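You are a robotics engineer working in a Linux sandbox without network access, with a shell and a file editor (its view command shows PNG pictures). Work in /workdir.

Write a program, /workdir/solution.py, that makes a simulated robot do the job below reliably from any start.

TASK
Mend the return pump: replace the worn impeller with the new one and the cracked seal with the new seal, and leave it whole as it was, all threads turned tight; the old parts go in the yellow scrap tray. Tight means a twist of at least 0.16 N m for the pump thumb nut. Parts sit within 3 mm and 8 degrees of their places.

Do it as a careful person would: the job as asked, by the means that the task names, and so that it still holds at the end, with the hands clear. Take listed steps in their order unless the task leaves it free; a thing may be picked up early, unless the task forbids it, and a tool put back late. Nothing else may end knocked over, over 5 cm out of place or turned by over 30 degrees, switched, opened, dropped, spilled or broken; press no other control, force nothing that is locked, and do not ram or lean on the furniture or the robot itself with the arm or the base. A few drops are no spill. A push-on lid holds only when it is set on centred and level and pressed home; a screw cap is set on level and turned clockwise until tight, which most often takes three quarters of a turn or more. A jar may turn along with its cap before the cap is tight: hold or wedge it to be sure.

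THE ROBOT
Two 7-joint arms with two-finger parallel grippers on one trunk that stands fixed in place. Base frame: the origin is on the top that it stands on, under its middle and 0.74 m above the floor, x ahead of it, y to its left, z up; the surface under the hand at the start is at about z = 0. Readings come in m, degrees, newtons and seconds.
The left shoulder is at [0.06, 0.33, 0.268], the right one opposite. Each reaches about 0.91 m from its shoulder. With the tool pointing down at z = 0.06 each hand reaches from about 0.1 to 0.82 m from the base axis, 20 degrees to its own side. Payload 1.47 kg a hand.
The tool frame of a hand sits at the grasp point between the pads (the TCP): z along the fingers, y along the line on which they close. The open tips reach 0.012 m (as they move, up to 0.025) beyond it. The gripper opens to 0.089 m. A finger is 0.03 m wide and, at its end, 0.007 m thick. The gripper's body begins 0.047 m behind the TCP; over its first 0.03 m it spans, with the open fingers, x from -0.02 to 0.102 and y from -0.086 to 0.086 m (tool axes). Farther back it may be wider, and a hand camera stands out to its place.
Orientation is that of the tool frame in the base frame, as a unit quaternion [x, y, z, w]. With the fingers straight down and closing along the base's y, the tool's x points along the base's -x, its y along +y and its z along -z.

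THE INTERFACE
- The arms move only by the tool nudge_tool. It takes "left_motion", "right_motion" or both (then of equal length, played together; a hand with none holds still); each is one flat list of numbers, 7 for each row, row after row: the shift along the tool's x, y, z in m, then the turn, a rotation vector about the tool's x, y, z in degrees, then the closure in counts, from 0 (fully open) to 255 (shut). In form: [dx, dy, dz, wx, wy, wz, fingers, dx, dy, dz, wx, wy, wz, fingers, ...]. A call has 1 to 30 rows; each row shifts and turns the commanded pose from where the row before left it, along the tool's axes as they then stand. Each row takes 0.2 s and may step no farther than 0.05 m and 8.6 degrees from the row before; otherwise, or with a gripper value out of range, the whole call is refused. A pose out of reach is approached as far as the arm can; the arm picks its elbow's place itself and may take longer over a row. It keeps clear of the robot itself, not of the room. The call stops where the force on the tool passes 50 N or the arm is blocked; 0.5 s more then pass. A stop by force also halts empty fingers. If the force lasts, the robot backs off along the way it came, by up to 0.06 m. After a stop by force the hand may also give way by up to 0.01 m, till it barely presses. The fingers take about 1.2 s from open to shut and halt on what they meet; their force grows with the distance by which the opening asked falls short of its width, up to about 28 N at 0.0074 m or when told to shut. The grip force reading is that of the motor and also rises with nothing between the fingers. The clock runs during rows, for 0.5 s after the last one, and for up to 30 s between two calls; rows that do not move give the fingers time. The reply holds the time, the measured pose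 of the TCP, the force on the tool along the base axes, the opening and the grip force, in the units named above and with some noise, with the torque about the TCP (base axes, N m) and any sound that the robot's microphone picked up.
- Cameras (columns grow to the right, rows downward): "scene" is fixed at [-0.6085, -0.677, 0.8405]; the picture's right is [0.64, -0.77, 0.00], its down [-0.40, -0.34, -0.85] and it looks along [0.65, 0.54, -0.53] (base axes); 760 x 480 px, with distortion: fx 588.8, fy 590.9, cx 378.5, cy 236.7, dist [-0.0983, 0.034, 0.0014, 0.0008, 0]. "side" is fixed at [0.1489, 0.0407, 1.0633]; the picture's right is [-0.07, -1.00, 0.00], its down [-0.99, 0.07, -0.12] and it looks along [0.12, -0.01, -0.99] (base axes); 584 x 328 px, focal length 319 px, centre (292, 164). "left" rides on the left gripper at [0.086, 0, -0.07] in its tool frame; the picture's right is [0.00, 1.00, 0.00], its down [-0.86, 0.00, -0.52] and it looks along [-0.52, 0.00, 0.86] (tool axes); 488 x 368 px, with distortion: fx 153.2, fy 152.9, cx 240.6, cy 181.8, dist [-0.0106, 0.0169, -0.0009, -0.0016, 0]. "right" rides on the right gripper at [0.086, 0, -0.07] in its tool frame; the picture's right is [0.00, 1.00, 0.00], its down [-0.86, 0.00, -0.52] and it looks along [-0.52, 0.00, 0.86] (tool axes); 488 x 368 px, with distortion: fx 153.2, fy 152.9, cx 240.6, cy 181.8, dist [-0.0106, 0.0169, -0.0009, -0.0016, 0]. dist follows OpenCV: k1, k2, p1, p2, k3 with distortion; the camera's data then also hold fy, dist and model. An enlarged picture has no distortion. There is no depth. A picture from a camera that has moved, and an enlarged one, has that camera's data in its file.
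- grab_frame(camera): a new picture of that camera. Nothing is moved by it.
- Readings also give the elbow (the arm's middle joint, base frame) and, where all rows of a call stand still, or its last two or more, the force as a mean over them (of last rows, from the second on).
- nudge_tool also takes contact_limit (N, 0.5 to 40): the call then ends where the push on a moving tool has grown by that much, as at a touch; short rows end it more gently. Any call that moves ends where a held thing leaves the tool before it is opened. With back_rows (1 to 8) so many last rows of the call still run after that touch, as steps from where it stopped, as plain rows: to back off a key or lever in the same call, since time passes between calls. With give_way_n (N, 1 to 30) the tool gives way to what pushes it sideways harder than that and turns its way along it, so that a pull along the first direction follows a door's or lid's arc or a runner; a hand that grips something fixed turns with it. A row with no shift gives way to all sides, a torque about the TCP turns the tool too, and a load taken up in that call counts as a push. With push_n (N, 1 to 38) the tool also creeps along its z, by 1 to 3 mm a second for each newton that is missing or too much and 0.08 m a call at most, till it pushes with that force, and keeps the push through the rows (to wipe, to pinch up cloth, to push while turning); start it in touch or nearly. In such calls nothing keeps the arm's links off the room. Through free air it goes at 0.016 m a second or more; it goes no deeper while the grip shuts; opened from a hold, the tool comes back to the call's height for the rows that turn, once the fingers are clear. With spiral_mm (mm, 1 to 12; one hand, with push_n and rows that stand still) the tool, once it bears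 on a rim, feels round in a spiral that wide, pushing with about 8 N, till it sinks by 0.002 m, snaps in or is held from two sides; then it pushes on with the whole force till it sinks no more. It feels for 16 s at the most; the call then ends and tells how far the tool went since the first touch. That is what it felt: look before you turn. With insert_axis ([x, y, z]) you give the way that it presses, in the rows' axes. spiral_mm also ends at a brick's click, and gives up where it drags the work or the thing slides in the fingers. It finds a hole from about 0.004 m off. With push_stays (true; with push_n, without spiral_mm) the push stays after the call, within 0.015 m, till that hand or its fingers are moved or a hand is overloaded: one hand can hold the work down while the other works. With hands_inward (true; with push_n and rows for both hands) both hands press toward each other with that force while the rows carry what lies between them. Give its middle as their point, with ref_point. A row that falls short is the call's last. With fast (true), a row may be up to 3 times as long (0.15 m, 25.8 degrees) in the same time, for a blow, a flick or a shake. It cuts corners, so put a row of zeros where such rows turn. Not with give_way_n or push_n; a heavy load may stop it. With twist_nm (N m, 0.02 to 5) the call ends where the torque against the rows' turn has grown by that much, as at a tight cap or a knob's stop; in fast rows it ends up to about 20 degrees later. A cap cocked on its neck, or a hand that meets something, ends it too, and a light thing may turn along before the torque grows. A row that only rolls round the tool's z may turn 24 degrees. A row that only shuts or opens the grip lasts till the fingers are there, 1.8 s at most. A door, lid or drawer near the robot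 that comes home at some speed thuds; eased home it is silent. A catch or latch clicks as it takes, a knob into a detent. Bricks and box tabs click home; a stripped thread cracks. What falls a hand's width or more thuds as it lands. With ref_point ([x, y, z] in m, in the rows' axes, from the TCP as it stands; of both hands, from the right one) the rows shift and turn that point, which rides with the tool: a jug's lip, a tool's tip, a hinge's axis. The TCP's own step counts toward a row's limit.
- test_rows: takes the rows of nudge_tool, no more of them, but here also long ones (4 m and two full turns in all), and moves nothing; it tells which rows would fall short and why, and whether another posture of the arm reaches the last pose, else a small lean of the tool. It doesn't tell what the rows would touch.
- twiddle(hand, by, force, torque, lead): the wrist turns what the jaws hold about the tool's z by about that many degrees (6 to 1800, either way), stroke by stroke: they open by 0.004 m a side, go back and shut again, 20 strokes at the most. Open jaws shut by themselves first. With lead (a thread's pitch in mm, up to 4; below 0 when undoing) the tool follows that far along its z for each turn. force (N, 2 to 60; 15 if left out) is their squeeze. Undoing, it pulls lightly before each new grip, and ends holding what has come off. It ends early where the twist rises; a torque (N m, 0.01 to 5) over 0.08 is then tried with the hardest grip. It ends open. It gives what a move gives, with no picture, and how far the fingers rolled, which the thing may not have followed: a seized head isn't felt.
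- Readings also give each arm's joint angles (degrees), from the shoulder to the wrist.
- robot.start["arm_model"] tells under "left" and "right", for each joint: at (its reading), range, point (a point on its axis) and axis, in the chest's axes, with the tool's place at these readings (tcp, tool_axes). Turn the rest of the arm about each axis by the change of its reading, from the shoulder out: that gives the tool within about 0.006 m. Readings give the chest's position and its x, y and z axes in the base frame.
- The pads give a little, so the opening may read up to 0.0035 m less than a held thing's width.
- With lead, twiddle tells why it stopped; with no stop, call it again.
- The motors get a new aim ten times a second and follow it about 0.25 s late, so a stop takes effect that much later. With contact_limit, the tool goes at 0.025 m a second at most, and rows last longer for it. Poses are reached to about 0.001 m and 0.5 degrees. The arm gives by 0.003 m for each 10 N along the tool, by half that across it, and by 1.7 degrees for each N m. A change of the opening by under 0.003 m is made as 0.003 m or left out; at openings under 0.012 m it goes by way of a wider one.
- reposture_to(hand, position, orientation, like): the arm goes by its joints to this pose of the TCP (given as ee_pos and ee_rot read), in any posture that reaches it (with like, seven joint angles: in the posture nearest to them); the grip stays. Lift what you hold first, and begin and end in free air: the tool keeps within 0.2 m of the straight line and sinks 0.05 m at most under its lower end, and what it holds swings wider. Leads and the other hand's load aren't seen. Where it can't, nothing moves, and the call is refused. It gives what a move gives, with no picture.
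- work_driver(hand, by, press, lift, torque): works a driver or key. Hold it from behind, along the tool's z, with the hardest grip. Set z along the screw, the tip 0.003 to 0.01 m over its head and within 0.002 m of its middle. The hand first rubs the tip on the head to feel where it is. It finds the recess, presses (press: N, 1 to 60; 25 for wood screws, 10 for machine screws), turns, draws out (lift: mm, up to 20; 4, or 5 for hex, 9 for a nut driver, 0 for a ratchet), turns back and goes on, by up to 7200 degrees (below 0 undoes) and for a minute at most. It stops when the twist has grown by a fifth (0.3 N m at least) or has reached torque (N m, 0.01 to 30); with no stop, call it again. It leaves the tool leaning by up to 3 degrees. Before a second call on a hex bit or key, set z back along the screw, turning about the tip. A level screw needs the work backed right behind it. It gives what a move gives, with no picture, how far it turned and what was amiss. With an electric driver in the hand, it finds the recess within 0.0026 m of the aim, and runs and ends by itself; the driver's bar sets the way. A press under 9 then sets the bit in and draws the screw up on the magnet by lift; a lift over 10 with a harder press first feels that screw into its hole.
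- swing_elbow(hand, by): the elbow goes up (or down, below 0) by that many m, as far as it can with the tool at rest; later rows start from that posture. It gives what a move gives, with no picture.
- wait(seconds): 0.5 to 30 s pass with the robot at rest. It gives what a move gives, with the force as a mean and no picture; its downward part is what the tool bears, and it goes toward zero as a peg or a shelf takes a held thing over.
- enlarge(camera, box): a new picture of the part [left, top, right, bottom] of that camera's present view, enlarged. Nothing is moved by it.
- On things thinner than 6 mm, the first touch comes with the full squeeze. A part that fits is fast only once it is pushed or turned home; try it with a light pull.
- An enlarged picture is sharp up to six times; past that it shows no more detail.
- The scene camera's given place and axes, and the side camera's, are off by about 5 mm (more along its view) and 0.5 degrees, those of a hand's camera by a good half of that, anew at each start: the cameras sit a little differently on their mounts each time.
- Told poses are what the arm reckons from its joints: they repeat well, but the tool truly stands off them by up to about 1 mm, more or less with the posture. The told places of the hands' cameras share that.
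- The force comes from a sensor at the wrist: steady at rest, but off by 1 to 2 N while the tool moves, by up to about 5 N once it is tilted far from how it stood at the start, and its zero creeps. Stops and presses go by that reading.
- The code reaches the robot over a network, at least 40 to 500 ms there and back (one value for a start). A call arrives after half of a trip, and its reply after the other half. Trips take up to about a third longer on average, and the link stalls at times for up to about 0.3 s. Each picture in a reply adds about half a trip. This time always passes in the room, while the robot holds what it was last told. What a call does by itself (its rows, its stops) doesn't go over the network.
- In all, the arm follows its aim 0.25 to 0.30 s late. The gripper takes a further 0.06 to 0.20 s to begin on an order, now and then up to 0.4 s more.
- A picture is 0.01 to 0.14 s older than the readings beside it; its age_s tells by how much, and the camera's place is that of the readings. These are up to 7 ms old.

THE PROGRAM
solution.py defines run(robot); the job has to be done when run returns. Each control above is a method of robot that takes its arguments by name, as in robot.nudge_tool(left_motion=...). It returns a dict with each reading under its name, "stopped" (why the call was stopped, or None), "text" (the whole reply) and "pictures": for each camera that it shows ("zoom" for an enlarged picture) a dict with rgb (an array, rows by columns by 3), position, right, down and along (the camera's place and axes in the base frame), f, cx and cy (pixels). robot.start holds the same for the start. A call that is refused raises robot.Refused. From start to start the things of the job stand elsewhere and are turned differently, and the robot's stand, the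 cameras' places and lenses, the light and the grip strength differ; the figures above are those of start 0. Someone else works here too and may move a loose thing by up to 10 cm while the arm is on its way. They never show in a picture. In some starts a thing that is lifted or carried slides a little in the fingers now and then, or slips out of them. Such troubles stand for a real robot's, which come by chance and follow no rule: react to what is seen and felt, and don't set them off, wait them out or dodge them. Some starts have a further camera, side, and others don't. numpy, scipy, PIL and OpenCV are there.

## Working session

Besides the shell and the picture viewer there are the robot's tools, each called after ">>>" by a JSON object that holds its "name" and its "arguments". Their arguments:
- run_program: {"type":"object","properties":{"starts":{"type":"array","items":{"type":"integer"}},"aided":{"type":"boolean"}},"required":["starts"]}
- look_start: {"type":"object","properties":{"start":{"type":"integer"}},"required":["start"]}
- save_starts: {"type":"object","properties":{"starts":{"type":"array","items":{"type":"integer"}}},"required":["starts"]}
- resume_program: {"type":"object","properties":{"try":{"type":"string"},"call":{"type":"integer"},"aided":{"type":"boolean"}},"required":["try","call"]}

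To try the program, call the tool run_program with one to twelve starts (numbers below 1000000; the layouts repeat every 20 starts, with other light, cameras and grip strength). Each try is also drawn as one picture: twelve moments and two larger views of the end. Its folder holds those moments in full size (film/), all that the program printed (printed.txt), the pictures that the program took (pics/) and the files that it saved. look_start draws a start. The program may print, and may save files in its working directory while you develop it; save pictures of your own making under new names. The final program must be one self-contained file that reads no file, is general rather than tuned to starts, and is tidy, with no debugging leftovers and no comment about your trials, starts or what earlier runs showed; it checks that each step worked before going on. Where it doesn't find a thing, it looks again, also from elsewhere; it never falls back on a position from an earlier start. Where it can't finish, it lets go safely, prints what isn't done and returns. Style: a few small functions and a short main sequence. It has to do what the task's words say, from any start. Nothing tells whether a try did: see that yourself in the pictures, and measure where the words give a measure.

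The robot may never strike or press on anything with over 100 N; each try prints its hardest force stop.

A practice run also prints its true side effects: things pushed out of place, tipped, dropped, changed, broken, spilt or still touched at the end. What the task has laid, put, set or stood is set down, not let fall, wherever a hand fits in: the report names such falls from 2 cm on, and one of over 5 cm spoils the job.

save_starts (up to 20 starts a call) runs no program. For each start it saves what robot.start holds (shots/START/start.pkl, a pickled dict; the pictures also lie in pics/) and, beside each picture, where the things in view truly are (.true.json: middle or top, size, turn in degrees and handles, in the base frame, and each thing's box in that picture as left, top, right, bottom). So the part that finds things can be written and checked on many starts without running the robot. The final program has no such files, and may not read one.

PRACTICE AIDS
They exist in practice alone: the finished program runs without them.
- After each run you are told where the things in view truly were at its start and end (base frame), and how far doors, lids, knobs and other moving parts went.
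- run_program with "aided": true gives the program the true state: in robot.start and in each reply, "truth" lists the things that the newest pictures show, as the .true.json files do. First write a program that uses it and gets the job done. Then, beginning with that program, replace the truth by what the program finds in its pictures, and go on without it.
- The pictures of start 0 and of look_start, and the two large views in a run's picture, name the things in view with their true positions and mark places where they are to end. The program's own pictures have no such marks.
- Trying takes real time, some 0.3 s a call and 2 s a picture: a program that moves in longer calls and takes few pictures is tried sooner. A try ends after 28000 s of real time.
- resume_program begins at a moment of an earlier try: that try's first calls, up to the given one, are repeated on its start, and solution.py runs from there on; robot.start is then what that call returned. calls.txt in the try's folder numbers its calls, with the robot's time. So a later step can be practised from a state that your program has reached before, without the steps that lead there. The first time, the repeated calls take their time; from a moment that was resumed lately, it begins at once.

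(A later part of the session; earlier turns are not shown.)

```bash
cd /workdir; cat src/c_see.py src/c_shape.py
```

```text
# ---------------------------------------------------------------- pictures

class View:
    """A hand camera's picture. mount is how far that camera sits off its told place."""

    def __init__(self, picture, mount):
        self.rgb = picture["rgb"].astype(np.float32)
        self.f, self.centre = picture["f"], np.array([picture["cx"], picture["cy"]])
        self.place, self.mount = np.array(picture["position"], float), mount
        self.axes = rotmat(rotvec(np.transpose([picture[k] for k in ("right", "down", "along")])))
        self.light = np.log(self.rgb.mean(axis=2) + 8)

    def camera(self):
        return self.place + self.axes @ self.mount[:3], self.axes @ rotmat(self.mount[3:])

    def pixels(self, points):
        place, axes = self.camera()
        local = (points - place) @ axes
        return self.centre + self.f * local[..., :2] / np.maximum(local[..., 2:], 1e-3)

    def on_level(self, pixel, z):
        place, axes = self.camera()
        ray = (pixel - self.centre) / self.f @ axes[:, :2].T + axes[:, 2]
        return place + ray * (z - place[2]) / ray[..., 2:]

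    def sample(self, image, points):
        uv = self.pixels(points).astype(np.float32)
        return cv2.remap(image, uv[..., 0], uv[..., 1], cv2.INTER_LINEAR, None, cv2.BORDER_REPLICATE)

    def rescaled(self, p, ratio):
        """Where a thing seen at p is, if it is truly ratio times as large."""
        return self.camera()[0] + (p - self.camera()[0]) * ratio

    def covers(self, points):
        uv = self.pixels(points)
        return (uv > 1).all(-1) & (uv < np.array(self.light.shape[::-1]) - 2).all(-1)

    def shows(self, points):
        """Which points lie in the picture and not behind the open gripper."""
        x, y = np.moveaxis((self.pixels(points) - self.centre) / self.f, -1, 0)
        finger = (y > 0.13) & (abs(x) > 0.36) & (abs(x) < 0.42 + 1.7 * y)
        return self.covers(points) & ~finger & (y < 0.78)

    def slope(self):
        return np.hypot(*np.gradient(cv2.GaussianBlur(self.light, (0, 0), 1.0)))

    def new_edges(self, before):
        """1 where this picture has an edge and an earlier one from the same place has none."""
        pixels = np.moveaxis(np.indices(self.light.shape)[::-1], 0, -1)
        old = before.sample(cv2.dilate(before.slope(), np.ones((3, 3))), self.on_level(pixels, 0))
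        return np.clip((self.slope() - old) / 0.025 - 0.3, 0, 1)

    def edges(self, blur):
        """The way that the edges run at each pixel, as the cosine and sine of twice its angle."""
        gy, gx = np.gradient(cv2.GaussianBlur(np.log(self.rgb + 8), (0, 0), 1.2), axis=(0, 1))
        doubled = np.stack([gx * gx - gy * gy, 2 * gx * gy], axis=-1).sum(axis=2)
        return cv2.GaussianBlur(doubled / ((gx * gx + gy * gy).sum(axis=2, keepdims=True) + 0.001), (0, 0), blur)

    def coloured(self, colour):
        r, g, b = np.moveaxis(np.log(cv2.GaussianBlur(self.rgb, (0, 0), 0.7) + 6), 2, 0)
        margin = {"red": np.minimum(r - g, r - b) - 0.6,
                  "blue": np.minimum(b - r - 0.4, b - g - 0.15),
                  "yellow": np.minimum(g - b - 0.8, 0.55 - (r - g))}[colour]
        return np.clip(0.5 + margin * 4, 0, 1)


def band(inner, outer, step):
    """A kernel that averages over a ring."""
    size = np.linalg.norm(grid(np.zeros(3), outer + step, step), axis=-1)
    kernel = np.clip((outer - size) / step + 0.5, 0, 1) * np.clip((size - inner) / step + 0.5 + (inner == 0), 0, 1)
    return (kernel / kernel.sum()).astype(np.float32)


def mean_over(image, inner, outer, step):
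    return cv2.filter2D(image.astype(np.float32), -1, band(inner, outer, step))


def peaks(score, points, least, spacing, most=8):
    """The best places of a score map, best first."""
    found, score = [], score.copy()
    while len(found) < most and score.max() > least:
        found.append(points[np.unravel_index(score.argmax(), score.shape)])
        score[np.linalg.norm(points - found[-1], axis=-1) < spacing] = -np.inf
    return found


def hole_score(view, points, radius):
    """About 1 at the middle of a dark round hole of this radius in an even face, whatever the light."""
    step = points[1, 0, 0] - points[0, 0, 0]
    light = cv2.GaussianBlur(view.sample(view.light, points), (0, 0), max(1, 0.0003 / step))
    slope = np.array(np.gradient(light, step))
    slope /= np.hypot(*slope) + 30
    kernel = band(radius - 0.0004, radius + 0.0004, step)
    out = grid(np.zeros(3), step * (len(kernel) // 2), step) / radius
    mean, square = (mean_over(image, 1.5 * radius, 2 * radius, step) for image in (light, light ** 2))
    rim = sum(cv2.filter2D(slope[k], -1, (kernel * out[..., k]).astype(np.float32)) for k in (0, 1))
    return rim - 1.5 * np.sqrt(abs(square - mean ** 2))


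SPOKES = np.array([toward(angle) for angle in range(0, 360, 6)])


def circle_through(points, clear, middle, radius):
    """Middle and radius of the level circle through the clear points, and the share that fits."""
    def miss(c):
        return (np.linalg.norm(points[:, :2] - c[:2], axis=1) - c[2]) * clear / 0.0001

    c = np.r_[middle[:2], radius]
    for width in (5, 1.5):
        c = least_squares(miss, c, loss="cauchy", f_scale=width, x_scale=0.001).x
    return at(c, middle[2]), c[2], float(np.mean(clear & (abs(miss(c)) < 3)))


def fit_circle(view, middle, radius, reach):
    """The level circle near this one where it gets lighter outward."""
    ticks = np.linspace(radius - reach, radius + reach, 81)
    light = np.exp(view.sample(view.light, middle + SPOKES[:, None] * ticks[:, None]))
    rise = np.gradient(cv2.GaussianBlur(light, (0, 1), 0.00015 / (reach / 40)), axis=1)
    clear = rise.max(axis=1) > 0.25 * np.percentile(rise.max(axis=1), 70)
    return circle_through(middle + SPOKES * ticks[rise.argmax(axis=1)][:, None], clear, middle, radius)


def find_holes(view, middle, half, radius):
    """Middles of the dark round holes of this radius in even faces on the level of middle, nearest first."""
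    points = grid(middle, half, 0.0004)
    found = []
    for guess in peaks(hole_score(view, points, radius) * view.covers(points), points, 0.45, 0.01):
        centre, size, share = fit_circle(view, guess, radius, 0.0012)
        face = view.sample(view.light, centre + SPOKES[None] * 1.8 * radius)
        if share > 0.7 and abs(size / radius - 1) < 0.2 and np.ptp(np.percentile(face, [5, 95])) < 0.5:
            found.append(centre)
    return sorted(found, key=lambda p: apart(p, middle))


def find_hole_pair(view, middle, half, radius):
    """Two holes as far apart as the studs, or None."""
    holes = find_holes(view, middle, half, radius)
    pairs = [(p, q) for i, p in enumerate(holes) for q in holes[:i] if abs(apart(p, q) / STUD_SPAN - 1) < 0.08]
    return np.array(min(pairs, key=lambda pair: apart(sum(pair) / 2, middle))) if pairs else None


def patch_near(view, colour, middle, half, inner, outer, least):
    """Where a ring or disc near middle has most of this colour, or None."""
    points = grid(middle, half + outer, 0.001)
    mask = view.sample(view.coloured(colour), points) * view.covers(points)
    return next(iter(peaks(mean_over(mask, inner, outer, 0.001), points, least, outer, 1)), None)


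def see_seal(view, guess, half):
    """The middle of the red ring; its size tells its height."""
    middle = patch_near(view, "red", guess, half, 0.02, 0.028, 0.25)
    ticks, red = np.linspace(0.012, 0.036, 97), view.coloured("red")
    for _ in range(3):
        if middle is None:
            return None
        runs = view.sample(red, middle + SPOKES[:, None] * ticks[:, None])
        width = runs.sum(axis=1) * (ticks[1] - ticks[0])
        line = middle + SPOKES * (runs @ ticks / (runs.sum(axis=1) + 1e-6))[:, None]
        middle, radius, share = circle_through(line, (width > 0.005) & (width < 0.012), middle, SEAL_RADIUS)
        middle = view.rescaled(middle, SEAL_RADIUS / radius) if 0.015 < radius < 0.035 else None
    return middle if share > 0.4 else None


def fit_star(view, guess, half):
    """The hub of an impeller's eight vanes on the level of guess, and how clearly they show."""
    step = 0.0004
    points = grid(guess, half + 0.02, step)
    light = cv2.GaussianBlur(view.sample(np.log(view.rgb.max(axis=2) + 8), points), (0, 0), 1)
    x, y, _ = np.moveaxis(grid(np.zeros(3), 0.018, step), -1, 0)
    size, scores = np.hypot(x, y), []
    for phase in range(0, 45, 3):
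        off = size * np.sin(np.radians(wrap(np.degrees(np.arctan2(y, x)) - phase, 45))) / 0.0012
        ridge = (1 - off ** 2) * np.exp(-off ** 2 / 2)
        inside = (size > 0.006) & (size < 0.017)
        kernel = (ridge - ridge[inside].mean()) * inside
        scores.append(cv2.filter2D(light, -1, (kernel / abs(kernel).sum()).astype(np.float32)))
    score = np.max(scores, axis=0) * (np.linalg.norm(points - guess, axis=-1) < half)
    weight = np.maximum(score - 0.9 * score.max(), 0)
    return np.tensordot(weight, points, 2) / (weight.sum() + 1e-12), float(score.max())


def see_impeller(view, guess, half):
    """The hub of the blue impeller, if it stands upright."""
    middle = patch_near(view, "blue", guess - 0.006 * UP, half, 0, 0.018, 0.3)
    if middle is None:
        return None
    hub, clearness = fit_star(view, at(middle, guess[2]), 0.012)
    note("star", hub, clearness)  #D
    return hub if clearness > 0.14 else None


def see_nut(view, guess, half):
    """The hole in the top of a nut."""
    return next(iter(find_holes(view, guess, half, NUT_HOLE)), None)


def see_ears(view, guess, half):
    """The holes in the cover's ears; their distance tells their height."""
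    ears = find_hole_pair(view, guess, half + STUD_SPAN / 2, EAR_HOLE)
    return None if ears is None else view.rescaled(ears, STUD_SPAN / apart(*ears))


def see_tray(view, guess, half):
    """The middle of the yellow tray's rim and the heading of its long side."""
    points = grid(at(guess, TRAY_RIM), half + 0.1, 0.001)
    mask = (view.sample(view.coloured("yellow"), points) * view.covers(points) > 0.5).astype(np.uint8)
    outlines = cv2.findContours(cv2.morphologyEx(mask, cv2.MORPH_OPEN, np.ones((3, 3))),
                                cv2.RETR_EXTERNAL, cv2.CHAIN_APPROX_NONE)[0]
    if not outlines:
        return None
    (j, i), sides, angle = cv2.minAreaRect(max(outlines, key=cv2.contourArea))
    if np.abs(np.sort(sides)[::-1] * 0.001 - 2 * TRAY_HALF).max() > 0.02:
        return None
    return points[0, 0] + 0.001 * np.array([i, j, 0]), (90 if sides[0] > sides[1] else 0) - angle


class Survey:
    """What wide views from above tell of the table: where things are and where it is free."""

    def __init__(self, views, stations):
        self.views, self.stations = views, stations
        seen = np.array([v.shows(MAP) for v in views])
        edges = np.array([self.busy(v) for v in views])
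        self.robot = self.near([(p, radius) for p, radius, _ in ROBOT_POSTS])
        self.clutter = ((edges & seen).sum(axis=0) > (~edges & seen).sum(axis=0)) & ~self.robot
        self.space = self.distance_to(self.clutter | self.robot | ~seen.any(axis=0))

    def near(self, discs):
        return np.any([np.linalg.norm(MAP - at(p, 0), axis=-1) < radius for p, radius in discs], axis=0)

    def distance_to(self, mask):
        return cv2.distanceTransform((~mask).astype(np.uint8), cv2.DIST_L2, 5) * MAP_STEP

    def closed(self, mask, radius):
        disc = (band(0, radius, MAP_STEP) > 0).astype(np.uint8)
        return cv2.morphologyEx(mask.astype(np.uint8), cv2.MORPH_CLOSE, disc) > 0

    def busy(self, view):
        return self.closed(view.sample(view.slope(), MAP) > 0.028, 0.026)

    def heights(self, known):
        """A bound on the height of the clutter outside the known discs: wide things may rise steeply from their near side."""
        wide = ~self.closed(~self.closed(self.clutter & ~self.near(known), 0.04), 0.045)
        inward = unit(at(known[0][0], 0) - MAP)
        depth = np.mean([on_map(wide, MAP + way * inward) for way in np.linspace(0, 0.11, 12)], axis=0)
        return cv2.dilate(TALLEST * depth * wide, np.ones((7, 7)))

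    def merged(self, measure, z):
        """The mean of a measure over the views, on the level z."""
        points = MAP + z * UP
        seen = np.array([v.shows(points) for v in self.views])
        values = np.array([v.sample(measure(v), points) for v in self.views])
        return (values * seen).sum(axis=0) / (seen.sum(axis=0) + 0.5)

    def patches(self, colour, z, inner, outer, least):
        """Where a ring or disc at height z has this colour, best first."""
        score = mean_over(self.merged(lambda v: v.coloured(colour), z), inner, outer, MAP_STEP)
        return peaks(score * ~self.robot, MAP + z * UP, least, 2 * outer + 0.02, 3)

    def pumps(self):
        """Places with two light nuts to either side of something dark, best first."""
        light = self.merged(lambda v: v.light - np.median(v.light[:200]), NUT_TOP)
        spot, cells = mean_over(light, 0, 0.012, MAP_STEP), np.moveaxis(np.indices(light.shape), 0, -1)
        nut = spot - mean_over(light, 0.016, 0.024, MAP_STEP)
        shifts = [toward(angle)[:2] * STUD_SPAN / 2 / MAP_STEP for angle in range(0, 180, 5)]
        pair = np.max([np.minimum(*[map_coordinates(nut, np.moveaxis(cells + sign * shift, -1, 0), order=1)
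                                    for sign in (1, -1)]) for shift in shifts], axis=0)
        score = np.minimum(pair, -mean_over(light, 0, 0.024, MAP_STEP))
        return peaks(score * ~self.robot, MAP + NUT_TOP * UP, 0.1, 0.06, 5)

    def arrivals(self, earlier, radius, known):
        """Where a thing of this radius has turned up since an earlier survey, outside the known discs; best first."""
        fresh = {view: view.new_edges(min(earlier.views, key=lambda v: np.linalg.norm(v.place - view.place)))
                 for view in self.views}
        levels, unknown = np.array([0.008, 0.02, 0.035]), ~self.near(known)
        score = np.array([mean_over(self.merged(fresh.get, z) ** 2 * unknown, 0, radius, MAP_STEP) for z in levels])
        return peaks(score.max(axis=0), MAP + levels[score.argmax(axis=0)][..., None] * UP, 0.01, radius + 0.02, 5)


# ---------------------------------------------------------------- parts in any pose

class Shape:
    """A part made of cylinders (end, end, radius; in mm) in its own axes. A radius below 0 is a bore."""

    EYES = 0.27 * unit(np.random.default_rng(0).normal(size=(800, 3)))

    def __init__(self, *cylinders):
        self.cylinders = [(np.array(a) / 1000, np.array(b) / 1000, r / 1000) for a, b, r in cylinders]
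        rims, sides = [], []
        for a, b, r in self.cylinders:
            axis = unit(b - a)
            for angle in np.linspace(0, 2 * np.pi, int(abs(r) * 1200) + 4, endpoint=False):
                out = rotmat(angle * axis) @ unit(np.cross(axis, [1, 0, 0]))
                rims += [(end + abs(r) * out + 0 * self.EYES, np.cross(axis, out)) for end in (a, b)]
            stations = np.linspace(a, b, 2 * int(np.linalg.norm(b - a) / 0.004) * (r > 0) + 1)[1::2]
            sides += [(p + side * unit(np.cross(axis, self.EYES - p)), axis) for p in stations for side in (r, -r)]
        self.rim = np.array([points[0] for points, _ in rims])
        self.middle, self.radius = (self.rim.min(axis=0) + self.rim.max(axis=0)) / 2, np.ptp(self.rim, axis=0).max() / 2
        self.contours = np.stack([points for points, _ in rims + sides], axis=1).astype(np.float32)
        self.along = np.float32([along for _, along in rims + sides])
        rays = unit(self.EYES[:, None] - self.contours)
        self.visible = np.all([self.distance(self.contours + way * rays) > -0.0003
                               for way in np.geomspace(0.002, 0.05, 8)], axis=0)

    def distance(self, points):
        """How far these points, in the part's axes, are outside it."""
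        return np.min([np.maximum(np.linalg.norm(np.cross(points - a, unit(b - a)), axis=-1) - r,
                                  abs((points - (a + b) / 2) @ unit(b - a)) - np.linalg.norm(b - a) / 2)
                       for a, b, r in self.cylinders if r > 0], axis=0)

    def depth(self, axes):
        """How far the part reaches down from its middle when it is turned like this."""
        return -(axes[..., 2, :] @ (self.rim - self.middle).T).min(axis=-1)

    def lying(self, spot, axes):
        """The pose of the part when it rests on this spot, turned like this."""
        return spot + self.depth(axes) * UP - axes @ self.middle, axes

    def laid(self, spots, stances):
        """The poses on these spots, in these stances at every heading."""
        return [self.lying(spot, turn("z", way) @ axes) for spot, axes, way in product(spots, stances, range(0, 360, 15))]

    def match(self, view, edges, places, axes):
        """How well the part's edges lie along those of a picture, for each of these poses."""
        eye, camera = view.camera()
        eyes, turned = np.float32(np.einsum("hi,hij->hj", eye - places, axes)), np.float32(axes.swapaxes(1, 2) @ camera)
        nearest = np.argmax(eyes @ self.EYES.T, axis=1)
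        x, y, z = np.moveaxis((self.contours[nearest] - eyes[:, None]) @ turned, 2, 0)
        dx, dy, dz = np.moveaxis(self.along @ turned, 2, 0)
        dx, dy = dx - dz * x / z, dy - dz * y / z
        found = cv2.remap(edges, np.float32(view.centre[0] + view.f * x / z), np.float32(view.centre[1] + view.f * y / z),
                          cv2.INTER_LINEAR)
        agree = (found[..., 0] * (dy * dy - dx * dx) - found[..., 1] * 2 * dx * dy) / (dx * dx + dy * dy + 1e-6)
        return np.average(agree, axis=1, weights=self.visible[nearest])

    def fit(self, views, guess):
        """The pose with its middle near guess that suits the views best, and how well it does."""
        rng = np.random.default_rng(0)
        axes = Rotation.random(30000 * len(self.cylinders), random_state=0).as_matrix()
        middles = guess + rng.uniform([-1, -1, -0.7], 1, (len(axes), 3)) * min(0.01 + 0.6 * self.radius, 0.026)
        for blur in np.geomspace(0.0008 + 0.05 * self.radius, 0.0004, 14):
            middles[:, 2] = np.maximum(middles[:, 2], self.depth(axes) - 0.16 * self.radius)
            places, score = middles - axes @ self.middle, 0
            for view in views:
                edges = view.edges(blur * view.f / np.linalg.norm(view.place - guess))
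                score += np.concatenate([self.match(view, edges, places[i:i + 500], axes[i:i + 500])
                                         for i in range(0, len(axes), 500)]) / len(views)
            best = np.argsort(-score)[:max(40, len(score) // 14)]
            result = (places[best[0]], axes[best[0]]), float(score[best[0]])
            shake = rng.normal(size=(2, len(best), 8, 3)) * (np.arange(8) > 0)[:, None] * blur * 0.8
            middles = (middles[best, None] + shake[0]).reshape(-1, 3)
            axes = rotmat(shake[1].reshape(-1, 3) / (0.8 * self.radius)) @ np.repeat(axes[best], 8, axis=0)
        return result


NUT = Shape(((0, 0, -11), (0, 0, 0), 12), ((0, 0, -17), (0, 0, -11), 8), ((0, 0, -17), (0, 0, 0), -3.3))
IMPELLER = Shape(((0, 0, -13.5), (0, 0, 0), 18.8), ((0, 0, -52), (0, 0, -13.5), 10))
SEAL = Shape(((0, 0, -2.5), (0, 0, 2.5), 27), ((0, 0, -2.5), (0, 0, 2.5), -21))
COVER = Shape(((0, 0, -26), (0, 0, 0.5), 28.5), ((0, 0, 0.5), (0, 0, 24), 15), ((0, 0, -26), (0, 0, -6), -21.5),
              ((0, -55, -12), (0, -28, -12), 9), ((48, 0, -26), (48, 0, 0), 9), ((-48, 0, -26), (-48, 0, 0), 9))
```

```bash
cd /workdir; cat src/d_bench.py src/e_find.py
```

```text
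# ---------------------------------------------------------------- the parts

# The tool's pose in a part's own axes, the width that it grips and the opening that it comes with.
Hold = namedtuple("Hold", "tcp axes width opening")


def hold_at(tips, lean, yaw, width, opening):
    axes = turn("y", lean) @ pointing_down(yaw)
    return Hold(np.array(tips) - TIP_REACH * axes[:, 2], axes, width, opening)


NUT_HOLDS = [hold_at([0, 0, -0.0115], 0, 0, 0.024, 0.031)]
COVER_HOLDS = [hold_at([0, 0, 0.008], 0, yaw, 0.03, 0.044) for yaw in (90, -90)]
IMPELLER_HOLDS = [hold_at([0, 0, -0.0125 + abs(lean) * 0.0002], lean, 0, 0.037, 0.05) for lean in (0, 15, -15, 28, -28)]
SEAL_HOLDS = [hold_at([0.021, 0, -0.0013], 7, yaw, 0.009, 0.018) for yaw in (90, -90)]

# Where a fallen part can be taken: round pieces of it (middle, axis, width), in its own axes.
NUT_HANDLES = [((0, 0, -0.0055), UP, 0.024)]
IMPELLER_HANDLES = [((0, 0, -0.007), UP, 0.037)]
COVER_HANDLES = [((0, 0, 0.015), UP, 0.03), ((0, 0, -0.013), UP, 0.057),
                 ((0.048, 0, -0.013), UP, 0.018), ((-0.048, 0, -0.013), UP, 0.018)]
SEAL_HANDLES = [(0.022 * toward(angle), toward(angle + 90), 0.008) for angle in range(0, 360, 30)]


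class Part:
    """A part of the pump. It has no pose while it is carried; while it is lost, its pose is a guess."""

    def __init__(self, name, shape, holds, handles, see=None):
        self.name, self.shape, self.holds, self.handles, self.see = name, shape, holds, handles, see
        self.pose, self.seated, self.lost, self.tried = None, False, False, []

    def middle(self):
        return self.pose[0] + self.pose[1] @ self.shape.middle

    def bottom(self):
        return self.middle()[2] - self.shape.depth(self.pose[1])

    def bounds(self):
        """An upright cylinder round the part: middle, radius and top."""
        points = (self.shape.rim - self.shape.middle) @ self.pose[1].T
        return self.middle(), np.hypot(points[:, 0], points[:, 1]).max(), self.middle()[2] + points[:, 2].max()

    def stands(self):
        return tilt_of(self.pose[1]) < 1

    def place(self, pose):
        """Note a measured pose; a part that is all but upright is taken to be so."""
        origin, axes = pose
        if self.shape is SEAL and axes[2, 2] < 0:
            axes = axes @ turn("x", 180)
        self.pose, self.lost = (origin, turn("z", heading(axes[:, 0])) if tilt_of(axes) < 7 else axes), False

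    def alike(self, pose):
        """The poses that are the same as this one for the part."""
        return [(pose[0], pose[1] @ turn("z", spin)) for spin in range(0, 1 if self.shape is COVER else 360, 15)]

    def any_holds(self):
        """Holds for the part as it lies: the jaws close across a handle, the tool leaning either way."""
        origin, axes = self.pose
        for (middle, axis, width), spin, lean, aside in product(
                self.handles, range(0, 360, 30), range(-30, 61, 15), (0, -0.006, 0.006)):
            jaws = rotmat(np.radians(spin) * axes @ axis) @ toward(heading(axes @ axis) + 90)
            tool = leaning(heading(jaws) - 90, np.degrees(np.arcsin(np.clip(-jaws[2], -1, 1))), lean)
            tips = origin + axes @ middle + tool @ [aside, 0, 0.0015 if self.shape is SEAL else 0.007]
            tips[2] = max(tips[2], 0.001 + 0.015 * abs(tool[2, 0]) + (width / 2 + 0.013) * abs(jaws[2]))
            hold = Hold(axes.T @ (tips - TIP_REACH * tool[:, 2] - origin), axes.T @ tool, width, width + 0.012)
            if self.shape is SEAL:
                fits = lean == aside == 0 and abs(jaws[2]) + abs((axes @ axis)[2]) < 0.2 and tips[2] > origin[2] - 0.005
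            else:
                fits = (abs(jaws[2]) < 0.52 and np.linalg.norm(tips - origin - axes @ middle) < 0.012
                        and self.shape.distance(hold.tcp + outline(hold.opening) @ hold.axes.T).min() > 0.002)
            if fits:
                yield hold

    def rightings(self, hold):
        """Axes that the part may be set down with in this hold: upright, or as near to that as the hand can lean."""
        def fits(axes):
            tcp, tool = placed(self.shape.lying(np.zeros(3), axes), hold)
            return tool[2, 2] < -0.45 and (tcp + outline(hold.opening) @ tool.T)[:, 2].min() > -0.003

        leaned = [leaning(0, tip, lean) @ hold.axes.T for tip in (0, -25, 25) for lean in range(-60, 61, 15)]
        return list(filter(fits, sorted([np.eye(3)] + leaned, key=tilt_of)))[:3]


# ---------------------------------------------------------------- the workplace

class Bench:
    """Both arms and what is known of the table. One arm works while the other one rests."""

    def __init__(self, robot):
        self.room = Room()
        self.arms = [Arm(robot, side, self.room) for side in SHOULDERS]
        self.nuts = [Part("thumb nut", NUT, NUT_HOLDS, NUT_HANDLES, see_nut) for _ in range(2)]
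        self.cover = Part("cover", COVER, COVER_HOLDS, COVER_HANDLES, see_ears)
        self.new_impeller = Part("new impeller", IMPELLER, IMPELLER_HOLDS, IMPELLER_HANDLES, see_impeller)
        self.old_impeller = Part("worn impeller", IMPELLER, IMPELLER_HOLDS, IMPELLER_HANDLES)
        self.new_seal = Part("new seal", SEAL, SEAL_HOLDS, SEAL_HANDLES, see_seal)
        self.old_seal = Part("cracked seal", SEAL, SEAL_HOLDS, SEAL_HANDLES)
        self.parts = [*self.nuts, self.cover, self.old_impeller, self.old_seal, self.new_impeller, self.new_seal]
        self.survey = self.studs = self.tray = self.tray_along = None
        self.cover_turn = 0

    def pump(self, z):
        return at(self.studs.mean(axis=0), z)

    def seat(self, part):
        """The part's pose in the pump, as the arm at work has measured it."""
        axes = turn("z", heading(self.studs[1] - self.studs[0]) + self.cover_turn)
        if part in self.nuts:
            return self.studs[self.nuts.index(part)], axes
        return self.pump({COVER: EAR_TOP, IMPELLER: IMPELLER_TOP, SEAL: SEAL_SEAT}[part.shape]), axes

    def off_tray(self, p):
        """How far these points are outside the tray's rim, seen from above."""
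        return (abs((p - self.tray) @ turn("z", heading(self.tray_along)))[..., :2] - TRAY_HALF).max(axis=-1)

    def over_tray(self, p):
        return self.off_tray(p) < -TRAY_WALL

    def in_pump_body(self, p, well=0.0):
        """Which points lie in the pump's body, outside a well of this radius."""
        radius = np.linalg.norm((p - self.pump(0))[..., :2], axis=-1)
        return (radius >= well) & (radius < 0.032) & (p[..., 2] < SEAL_SEAT - 0.007)

    def in_tray(self, part):
        return self.over_tray(part.middle()) and part.bottom() < 0.016

    def able(self):
        return [arm for arm in self.arms if arm.studs is not None] or self.arms

    def handiest(self, p):
        """The arms, first the one that is better placed for p."""
        return sorted(self.able(), key=lambda arm: abs(apart(p, arm.shoulder) - 0.45))

    def rest(self, but=None):
        for arm in self.arms * 2:
            if arm is not but:
                arm.rest()

    def use(self, arm, p=None):
        """Bring this arm in high over the pump, or over p, in an easy posture."""
        self.rest(but=arm)
        if arm.studs is not None:
            self.studs = arm.studs
        p = self.room.nearest(self.pump(0) if p is None else p)
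        if not any(arm.jump(arm.over(arm.upright(p + back * toward(arm.bearing(p))), SURVEY_Z, 0.36)) for back in (0, -0.1, -0.2)):
            raise Trouble(f"the {arm.side} arm cannot come to the work")
        return arm

    def views(self, p, radius, stations):
        """Pictures of p, one by one, with either arm from these stations (roll, z) over it."""
        near = self.room.nearest(p)
        for arm in self.handiest(p):
            self.use(arm, p).fingers(FULL_GAP)
            tight = min(self.room.clearance(arm.over(arm.upright(near, roll), TRAVEL_Z, 0.3)) for roll in range(-120, 121, 30))
            for roll, z in stations:
                pose = arm.over(arm.upright(near, roll), max(z, 0.31 * (tight < 0.02)), 0.3)
                if arm.can_reach([pose]):
                    arm.go(pose)
                    view = arm.look(p, radius)
                    if view.shows(p):
                        yield view

    def look_round(self, stations):
        """Survey the table with each hand camera; stations are (x, y, yaw) for the right arm."""
        views = []
        for arm in self.arms[::-1]:
            self.rest(but=arm)
            for x, y, yaw in stations:
                if arm.jump((np.array([x, y * arm.sign, SURVEY_Z]), pointing_down(yaw * arm.sign))):
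                    arm.fingers(FULL_GAP)
                    views.append(arm.look())
        return Survey(views, stations)

    def loose(self, but):
        return [part.bounds() for part in self.parts if not (part.pose is None or part.seated or part.lost or part is but)]

    def obstacles(self, but):
        """Upright cylinders (middle, radius, top) that the gripper should keep clear of."""
        closed = self.cover.seated
        found = ROBOT_POSTS + [(self.pump(0), 0.036, 0.133 if closed else 0.083), (self.pump(0), 0.08, 0.03)]
        found += [(stud, 0.013 if closed else 0.005, NUT_TOP if closed else STUD_TOP) for stud in self.studs]
        return found + self.loose(but)

    def crowding(self, pose, hold, obstacles):
        """0 for a pose with room round the gripper, more the closer it comes to things."""
        points = pose[0] + outline(hold.opening) @ pose[1].T
        gaps = [np.maximum(np.hypot(*(points[:, :2] - middle[:2]).T) - radius, points[:, 2] - top).min()
                for middle, radius, top in obstacles]
        off = self.off_tray(points)
        wall = np.maximum(-off - TRAY_WALL if off[:FINGER_POINTS].mean() < 0 else off, points[:, 2] - TRAY_RIM).min()
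        gaps += [wall + 0.01, self.room.clearance(pose, hold.opening) + 0.01, points[FINGER_POINTS:, 2].min()]
        return float(np.sum(np.maximum(1 - np.array(gaps) / 0.02, 0) ** 2) + 10 * (wall < 0.002))

    def free_spots(self, part, most=4):
        """Places for putting a part by on the bare table, handy to the pump; the cover has the first choice."""
        pump, points, space = self.pump(0), MAP[::2, ::2], self.survey.space[::2, ::2]
        taken = [(self.tray, 0.085, 0)]
        if self.cover.seated and part is not self.cover:
            taken += [(spot, COVER.radius + 0.015, 0) for spot in self.free_spots(self.cover, 1)]
        for middle, radius, top in self.obstacles(part) + taken:
            space = np.minimum(space, np.linalg.norm(points - at(middle, 0), axis=-1) - radius - min(0.4 * top, 0.045))
        space = space - max(part.shape.radius - 0.004, 0.024)
        way = np.array([on_map(self.room.heights, pump + t * (points - pump)) for t in np.linspace(0, 1, 40)])
        reach = np.linalg.norm(points - at(self.handiest(pump)[0].shoulder, 0), axis=-1)
        score = 4 * np.minimum(space, 0.025) - np.linalg.norm(points - pump, axis=-1) - 2 * np.maximum(abs(reach - 0.48) - 0.12, 0)
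        fit = (space > 0) & (way.max(axis=0) == 0) & (points[..., 0] > 0.14)
        return peaks(np.where(fit, score, -9), points, -8, 0.04 + part.shape.radius, most)

    def parking(self, part, stances=(np.eye(3),), spots=None):
        """Poses for a part on the bare table, turned so that it keeps clear of what stands there."""
        poses = part.shape.laid(spots or self.free_spots(part), stances)
        gaps = [min(on_map(self.survey.space, p + part.shape.rim @ axes.T).min(), 0.008) for p, axes in poses]
        return [pose for pose, gap in zip(poses, gaps) if gap == max(gaps)]

    def ranked(self, arm, part, hold, poses, upright):
        """The best of a part's poses for this arm and hold, with their costs."""
        def cost(pose, tool):
            again = sum(np.linalg.norm(tool[0] - p) + 0.02 * np.linalg.norm(rotvec(tool[1].T @ axes)) < 0.01 for p, axes in part.tried)
            return (arm.strain(tool) + 5 * (1 + tool[1][2, 2]) + self.crowding(tool, hold, obstacles) + 5 * again
                    + upright * tilt_of(pose[1]) / 5)

        obstacles, tools = self.obstacles(part), [placed(pose, hold) for pose in poses]
        return sorted(((cost(pose, tool), pose) for pose, tool in zip(poses, tools) if arm.strain(tool) < np.inf),
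                      key=lambda option: option[0])[:8]

    def plan(self, part, holds, sources, targets):
        """The easiest arm, hold, source and target for a move; targets gives the poses for a hold. The arm is brought in."""
        plans, ways = [], [(self.ranked(arm, part, hold, sources, False), arm, hold) for arm, hold in product(self.able(), holds)]
        for picks, arm, hold in sorted((way for way in ways if way[0]), key=lambda way: way[0][0][0])[:400]:
            puts = self.ranked(arm, part, hold, targets(hold), part.see is not None)
            plans += [(cost + more + 5 * apart(source[0], target[0]), arm, hold, source, target)
                      for (cost, source), (more, target) in product(picks, puts)]
        present, reached = None, {}
        for cost, arm, hold, *ends in sorted(plans, key=lambda plan: plan[0]):
            keys = [(id(arm), id(hold), id(end)) for end in ends]
            for key, end in zip(keys, ends):
                if key not in reached and all(reached.get(k, True) for k in keys):
                    present = arm if arm is present else self.use(arm)
                    reached[key] = arm.can_reach([arm.over(placed(end, hold)), placed(end, hold)], hold.opening)
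            if all(reached.get(key) for key in keys):
                present = arm if arm is present else self.use(arm)
                note("plan", part.name, arm.side, round(cost, 2), "tests", len(reached), [(placed(e, hold)[0].round(3).tolist(), round(arm.wrist_of(placed(e, hold))[1]), round(tilt_of(-placed(e, hold)[1])), round(tilt_of(e[1])), round(self.crowding(placed(e, hold), hold, self.obstacles(part)), 2)) for e in ends])  #D
                return arm, hold, *ends
        raise Trouble(f"neither arm has a way to move the {part.name}")


# ---------------------------------------------------------------- finding things

def find_pump(bench):
    """The tops of the two thumb nuts, or None."""
    for guess in bench.survey.pumps():
        arm = bench.use(bench.handiest(guess)[0], guess)
        nuts = find_hole_pair(arm.look(guess, 0.09), guess, 0.08, NUT_HOLE)
        if nuts is not None:
            return nuts
    return None


def find_everything(bench):
    for stations in SURVEYS:
        bench.survey = bench.look_round(stations)
        found = [next(iter(bench.survey.patches(*patch)), None) for patch in (SEAL_PATCH, IMPELLER_PATCH, TRAY_PATCH)]
        if any(place is None for place in found):
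            continue
        for place in found:
            bench.room.take_in(place, 0.02)
        bench.studs = find_pump(bench)
        note("found", found, bench.studs)  #D
        if bench.studs is not None:
            bench.room.take_in(bench.pump(0), 0.17)
            bench.new_seal.pose, bench.new_impeller.pose = (found[0], np.eye(3)), (at(found[1], IMPELLER_HEIGHT), np.eye(3))
            bench.tray, bench.tray_along = found[2], found[2] - bench.pump(0)
            bench.room.heights = bench.survey.heights(list(zip([bench.pump(0)] + found, (0.12, 0.15, 0.06, 0.13))))
            return
    raise Trouble("the pump, the spares or the tray are not to be seen")


def calibrate(bench, arm):
    """Look at the nuts from all round: this tells the studs' places and the camera's mount. Returns the views."""
    bench.use(arm)
    middle, sights = bench.pump(NUT_TOP), []
    for roll, z in ((0, SURVEY_Z), (-110, 0.2), (-40, 0.175), (40, 0.175), (110, 0.2)):
        pose = arm.over(arm.upright(middle, roll), z, 0.3)
        if arm.can_reach([pose]):
            arm.go(pose)
            view = arm.look(middle, 0.07)
            nuts = find_hole_pair(view, middle, 0.075, NUT_HOLE)
            if nuts is not None:
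                sights.append((view, view.pixels(np.array(sorted(nuts, key=lambda p: apart(p, bench.studs[0]))))))

    def misses(x):
        arm.mount[:], studs = x[:6], x[6:].reshape(2, 2)
        seen = np.array([view.on_level(pixels, NUT_TOP)[:, :2] for view, pixels in sights])
        return np.r_[(seen - studs).ravel() / 0.0002, x[:3] / 0.003, x[3:6] / 0.005, (apart(*studs) - STUD_SPAN) / 0.0001]

    if len(sights) >= 3:
        fit = least_squares(misses, np.r_[np.zeros(6), bench.studs[:, :2].ravel()], x_scale=0.001, loss="soft_l1")
        note("calibrated", arm.side, len(sights), (fit.x * 1000).round(1), abs(fit.fun).max().round(1))  #D
        if np.sum(abs(misses(fit.x)) > 4) <= 2 * (len(sights) > 3):
            arm.studs = bench.studs = np.c_[fit.x[6:].reshape(2, 2), [NUT_TOP] * 2]
            return [view for view, _ in sights]
    arm.mount[:] = 0
    return []


def get_ready(bench):
    find_everything(bench)
    views = [view for arm in bench.arms for view in calibrate(bench, arm)]
    if not views:
        raise Trouble("the pump cannot be measured")
    origin, axes = bench.seat(bench.cover)
    sides = sum(COVER.match(v, v.edges(2), np.array([origin] * 2), axes @ turn("z", [[0], [180]])) for v in views)
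    note("outlet", sides / len(views), heading(axes[:, 0]))  #D
    bench.cover_turn += 180 * int(np.argmax(sides))
    for part in (*bench.nuts, bench.cover, bench.old_impeller, bench.old_seal):
        part.pose, part.seated = bench.seat(part), True


def look_at_tray(bench):
    """Note where the tray stands now; returns the picture."""
    for view in bench.views(bench.tray, 0.2, [(0, SURVEY_Z), (-120, 0.26), (120, 0.26)]):
        seen = see_tray(view, bench.tray, 0.12)
        note("tray", seen)  #D
        if seen is not None:
            bench.tray, along = seen[0], toward(seen[1])
            bench.tray_along = along if along @ bench.tray_along > 0 else -along
            return view
    raise Trouble("the tray is not to be seen")


def seen_in_tray(bench, part):
    """Whether something hides the tray's yellow floor where the part should lie."""
    view, points = look_at_tray(bench), grid(part.middle(), 0.03, 0.001)
    _, green, blue = np.moveaxis(np.log(view.sample(view.rgb, points) + 6), 2, 0)
    hidden = np.mean((green - blue < 0.6 * np.percentile(green - blue, 70)) & bench.over_tray(points))
    note("in tray", part.name, round(hidden, 2))  #D
    return bench.in_tray(part) and hidden > 0.12


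def sight(bench, arm, part, reaches=(0.03, 0.13)):
    """Look for an upright part where it was, then farther round; notes its pose and tells how far that changed."""
    (before, axes), part.lost = part.pose, True
    for half in reaches:
        seen = part.see(arm.look(before, half + part.shape.radius), before, half)
        if seen is not None and seen.ndim == 2:
            axes, seen = turn("z", wrap(heading(seen[1] - seen[0]) - heading(axes[:, 0]), 180)) @ axes, seen.mean(axis=0)
        note("sight", part.name, half, None if seen is None else ((seen - before) * 1000).round(1))  #D
        if seen is not None and (apart(seen, before) < 0.015 or all(apart(seen, p) > r for p, r, _ in bench.obstacles(part))):
            part.place((seen, axes))
            return apart(seen, before)
    raise Trouble(f"the {part.name} is not to be seen where it was")


def look_closely(bench, part, guess):
    """Fit a part's shape to pictures from all round a place; returns how well it fits, and the pose."""
    if bench.in_pump_body(guess):
        return 0, None
    stations = [(roll, max(TRAVEL_Z, guess[2] + 0.11)) for roll in (-120, 0, 120)]
    views = list(islice(bench.views(guess, part.shape.radius + 0.04, stations), 3))
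    if len(views) < 2:
        return 0, None
    pose, score = part.shape.fit(views, guess)
    note("fit", part.name, "guess", guess.round(3), len(views), "score %.2f" % score, (pose[0] + pose[1] @ part.shape.middle).round(3), round(tilt_of(pose[1])))  #D
    return score * (not bench.in_pump_body(pose[0] + part.shape.rim @ pose[1].T, 0.014).any()), pose


def locate(bench, part):
    """Find a lost part, however it lies: where it should be, else where something new has turned up, else on the pump."""
    score, pose = look_closely(bench, part, part.middle())
    if score < CLEAR_FIT:
        known = [(p, radius + 0.012) for p, radius, _ in ROBOT_POSTS + bench.loose(part)] + [(bench.pump(0), 0.04)]
        guesses = bench.look_round(bench.survey.stations).arrivals(bench.survey, min(part.shape.radius + 0.003, 0.04), known)
        for guess in guesses[:3] + [at(bench.seat(part)[0], bench.seat(part)[0][2] + 0.005)]:
            if score < CLEAR_FIT:
                score, pose = max((score, pose), look_closely(bench, part, guess), key=lambda fit: fit[0])
    if score < FAIR_FIT:
        raise Trouble(f"the {part.name} is nowhere to be seen")
    part.place(pose)
    offset = pose[0] - bench.seat(part)[0]
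    in_seat = part.stands() and np.hypot(*offset[:2]) < 0.0035 and abs(offset[2]) < 0.009
    part.seated = in_seat and (part.seated or part.shape is SEAL)
```

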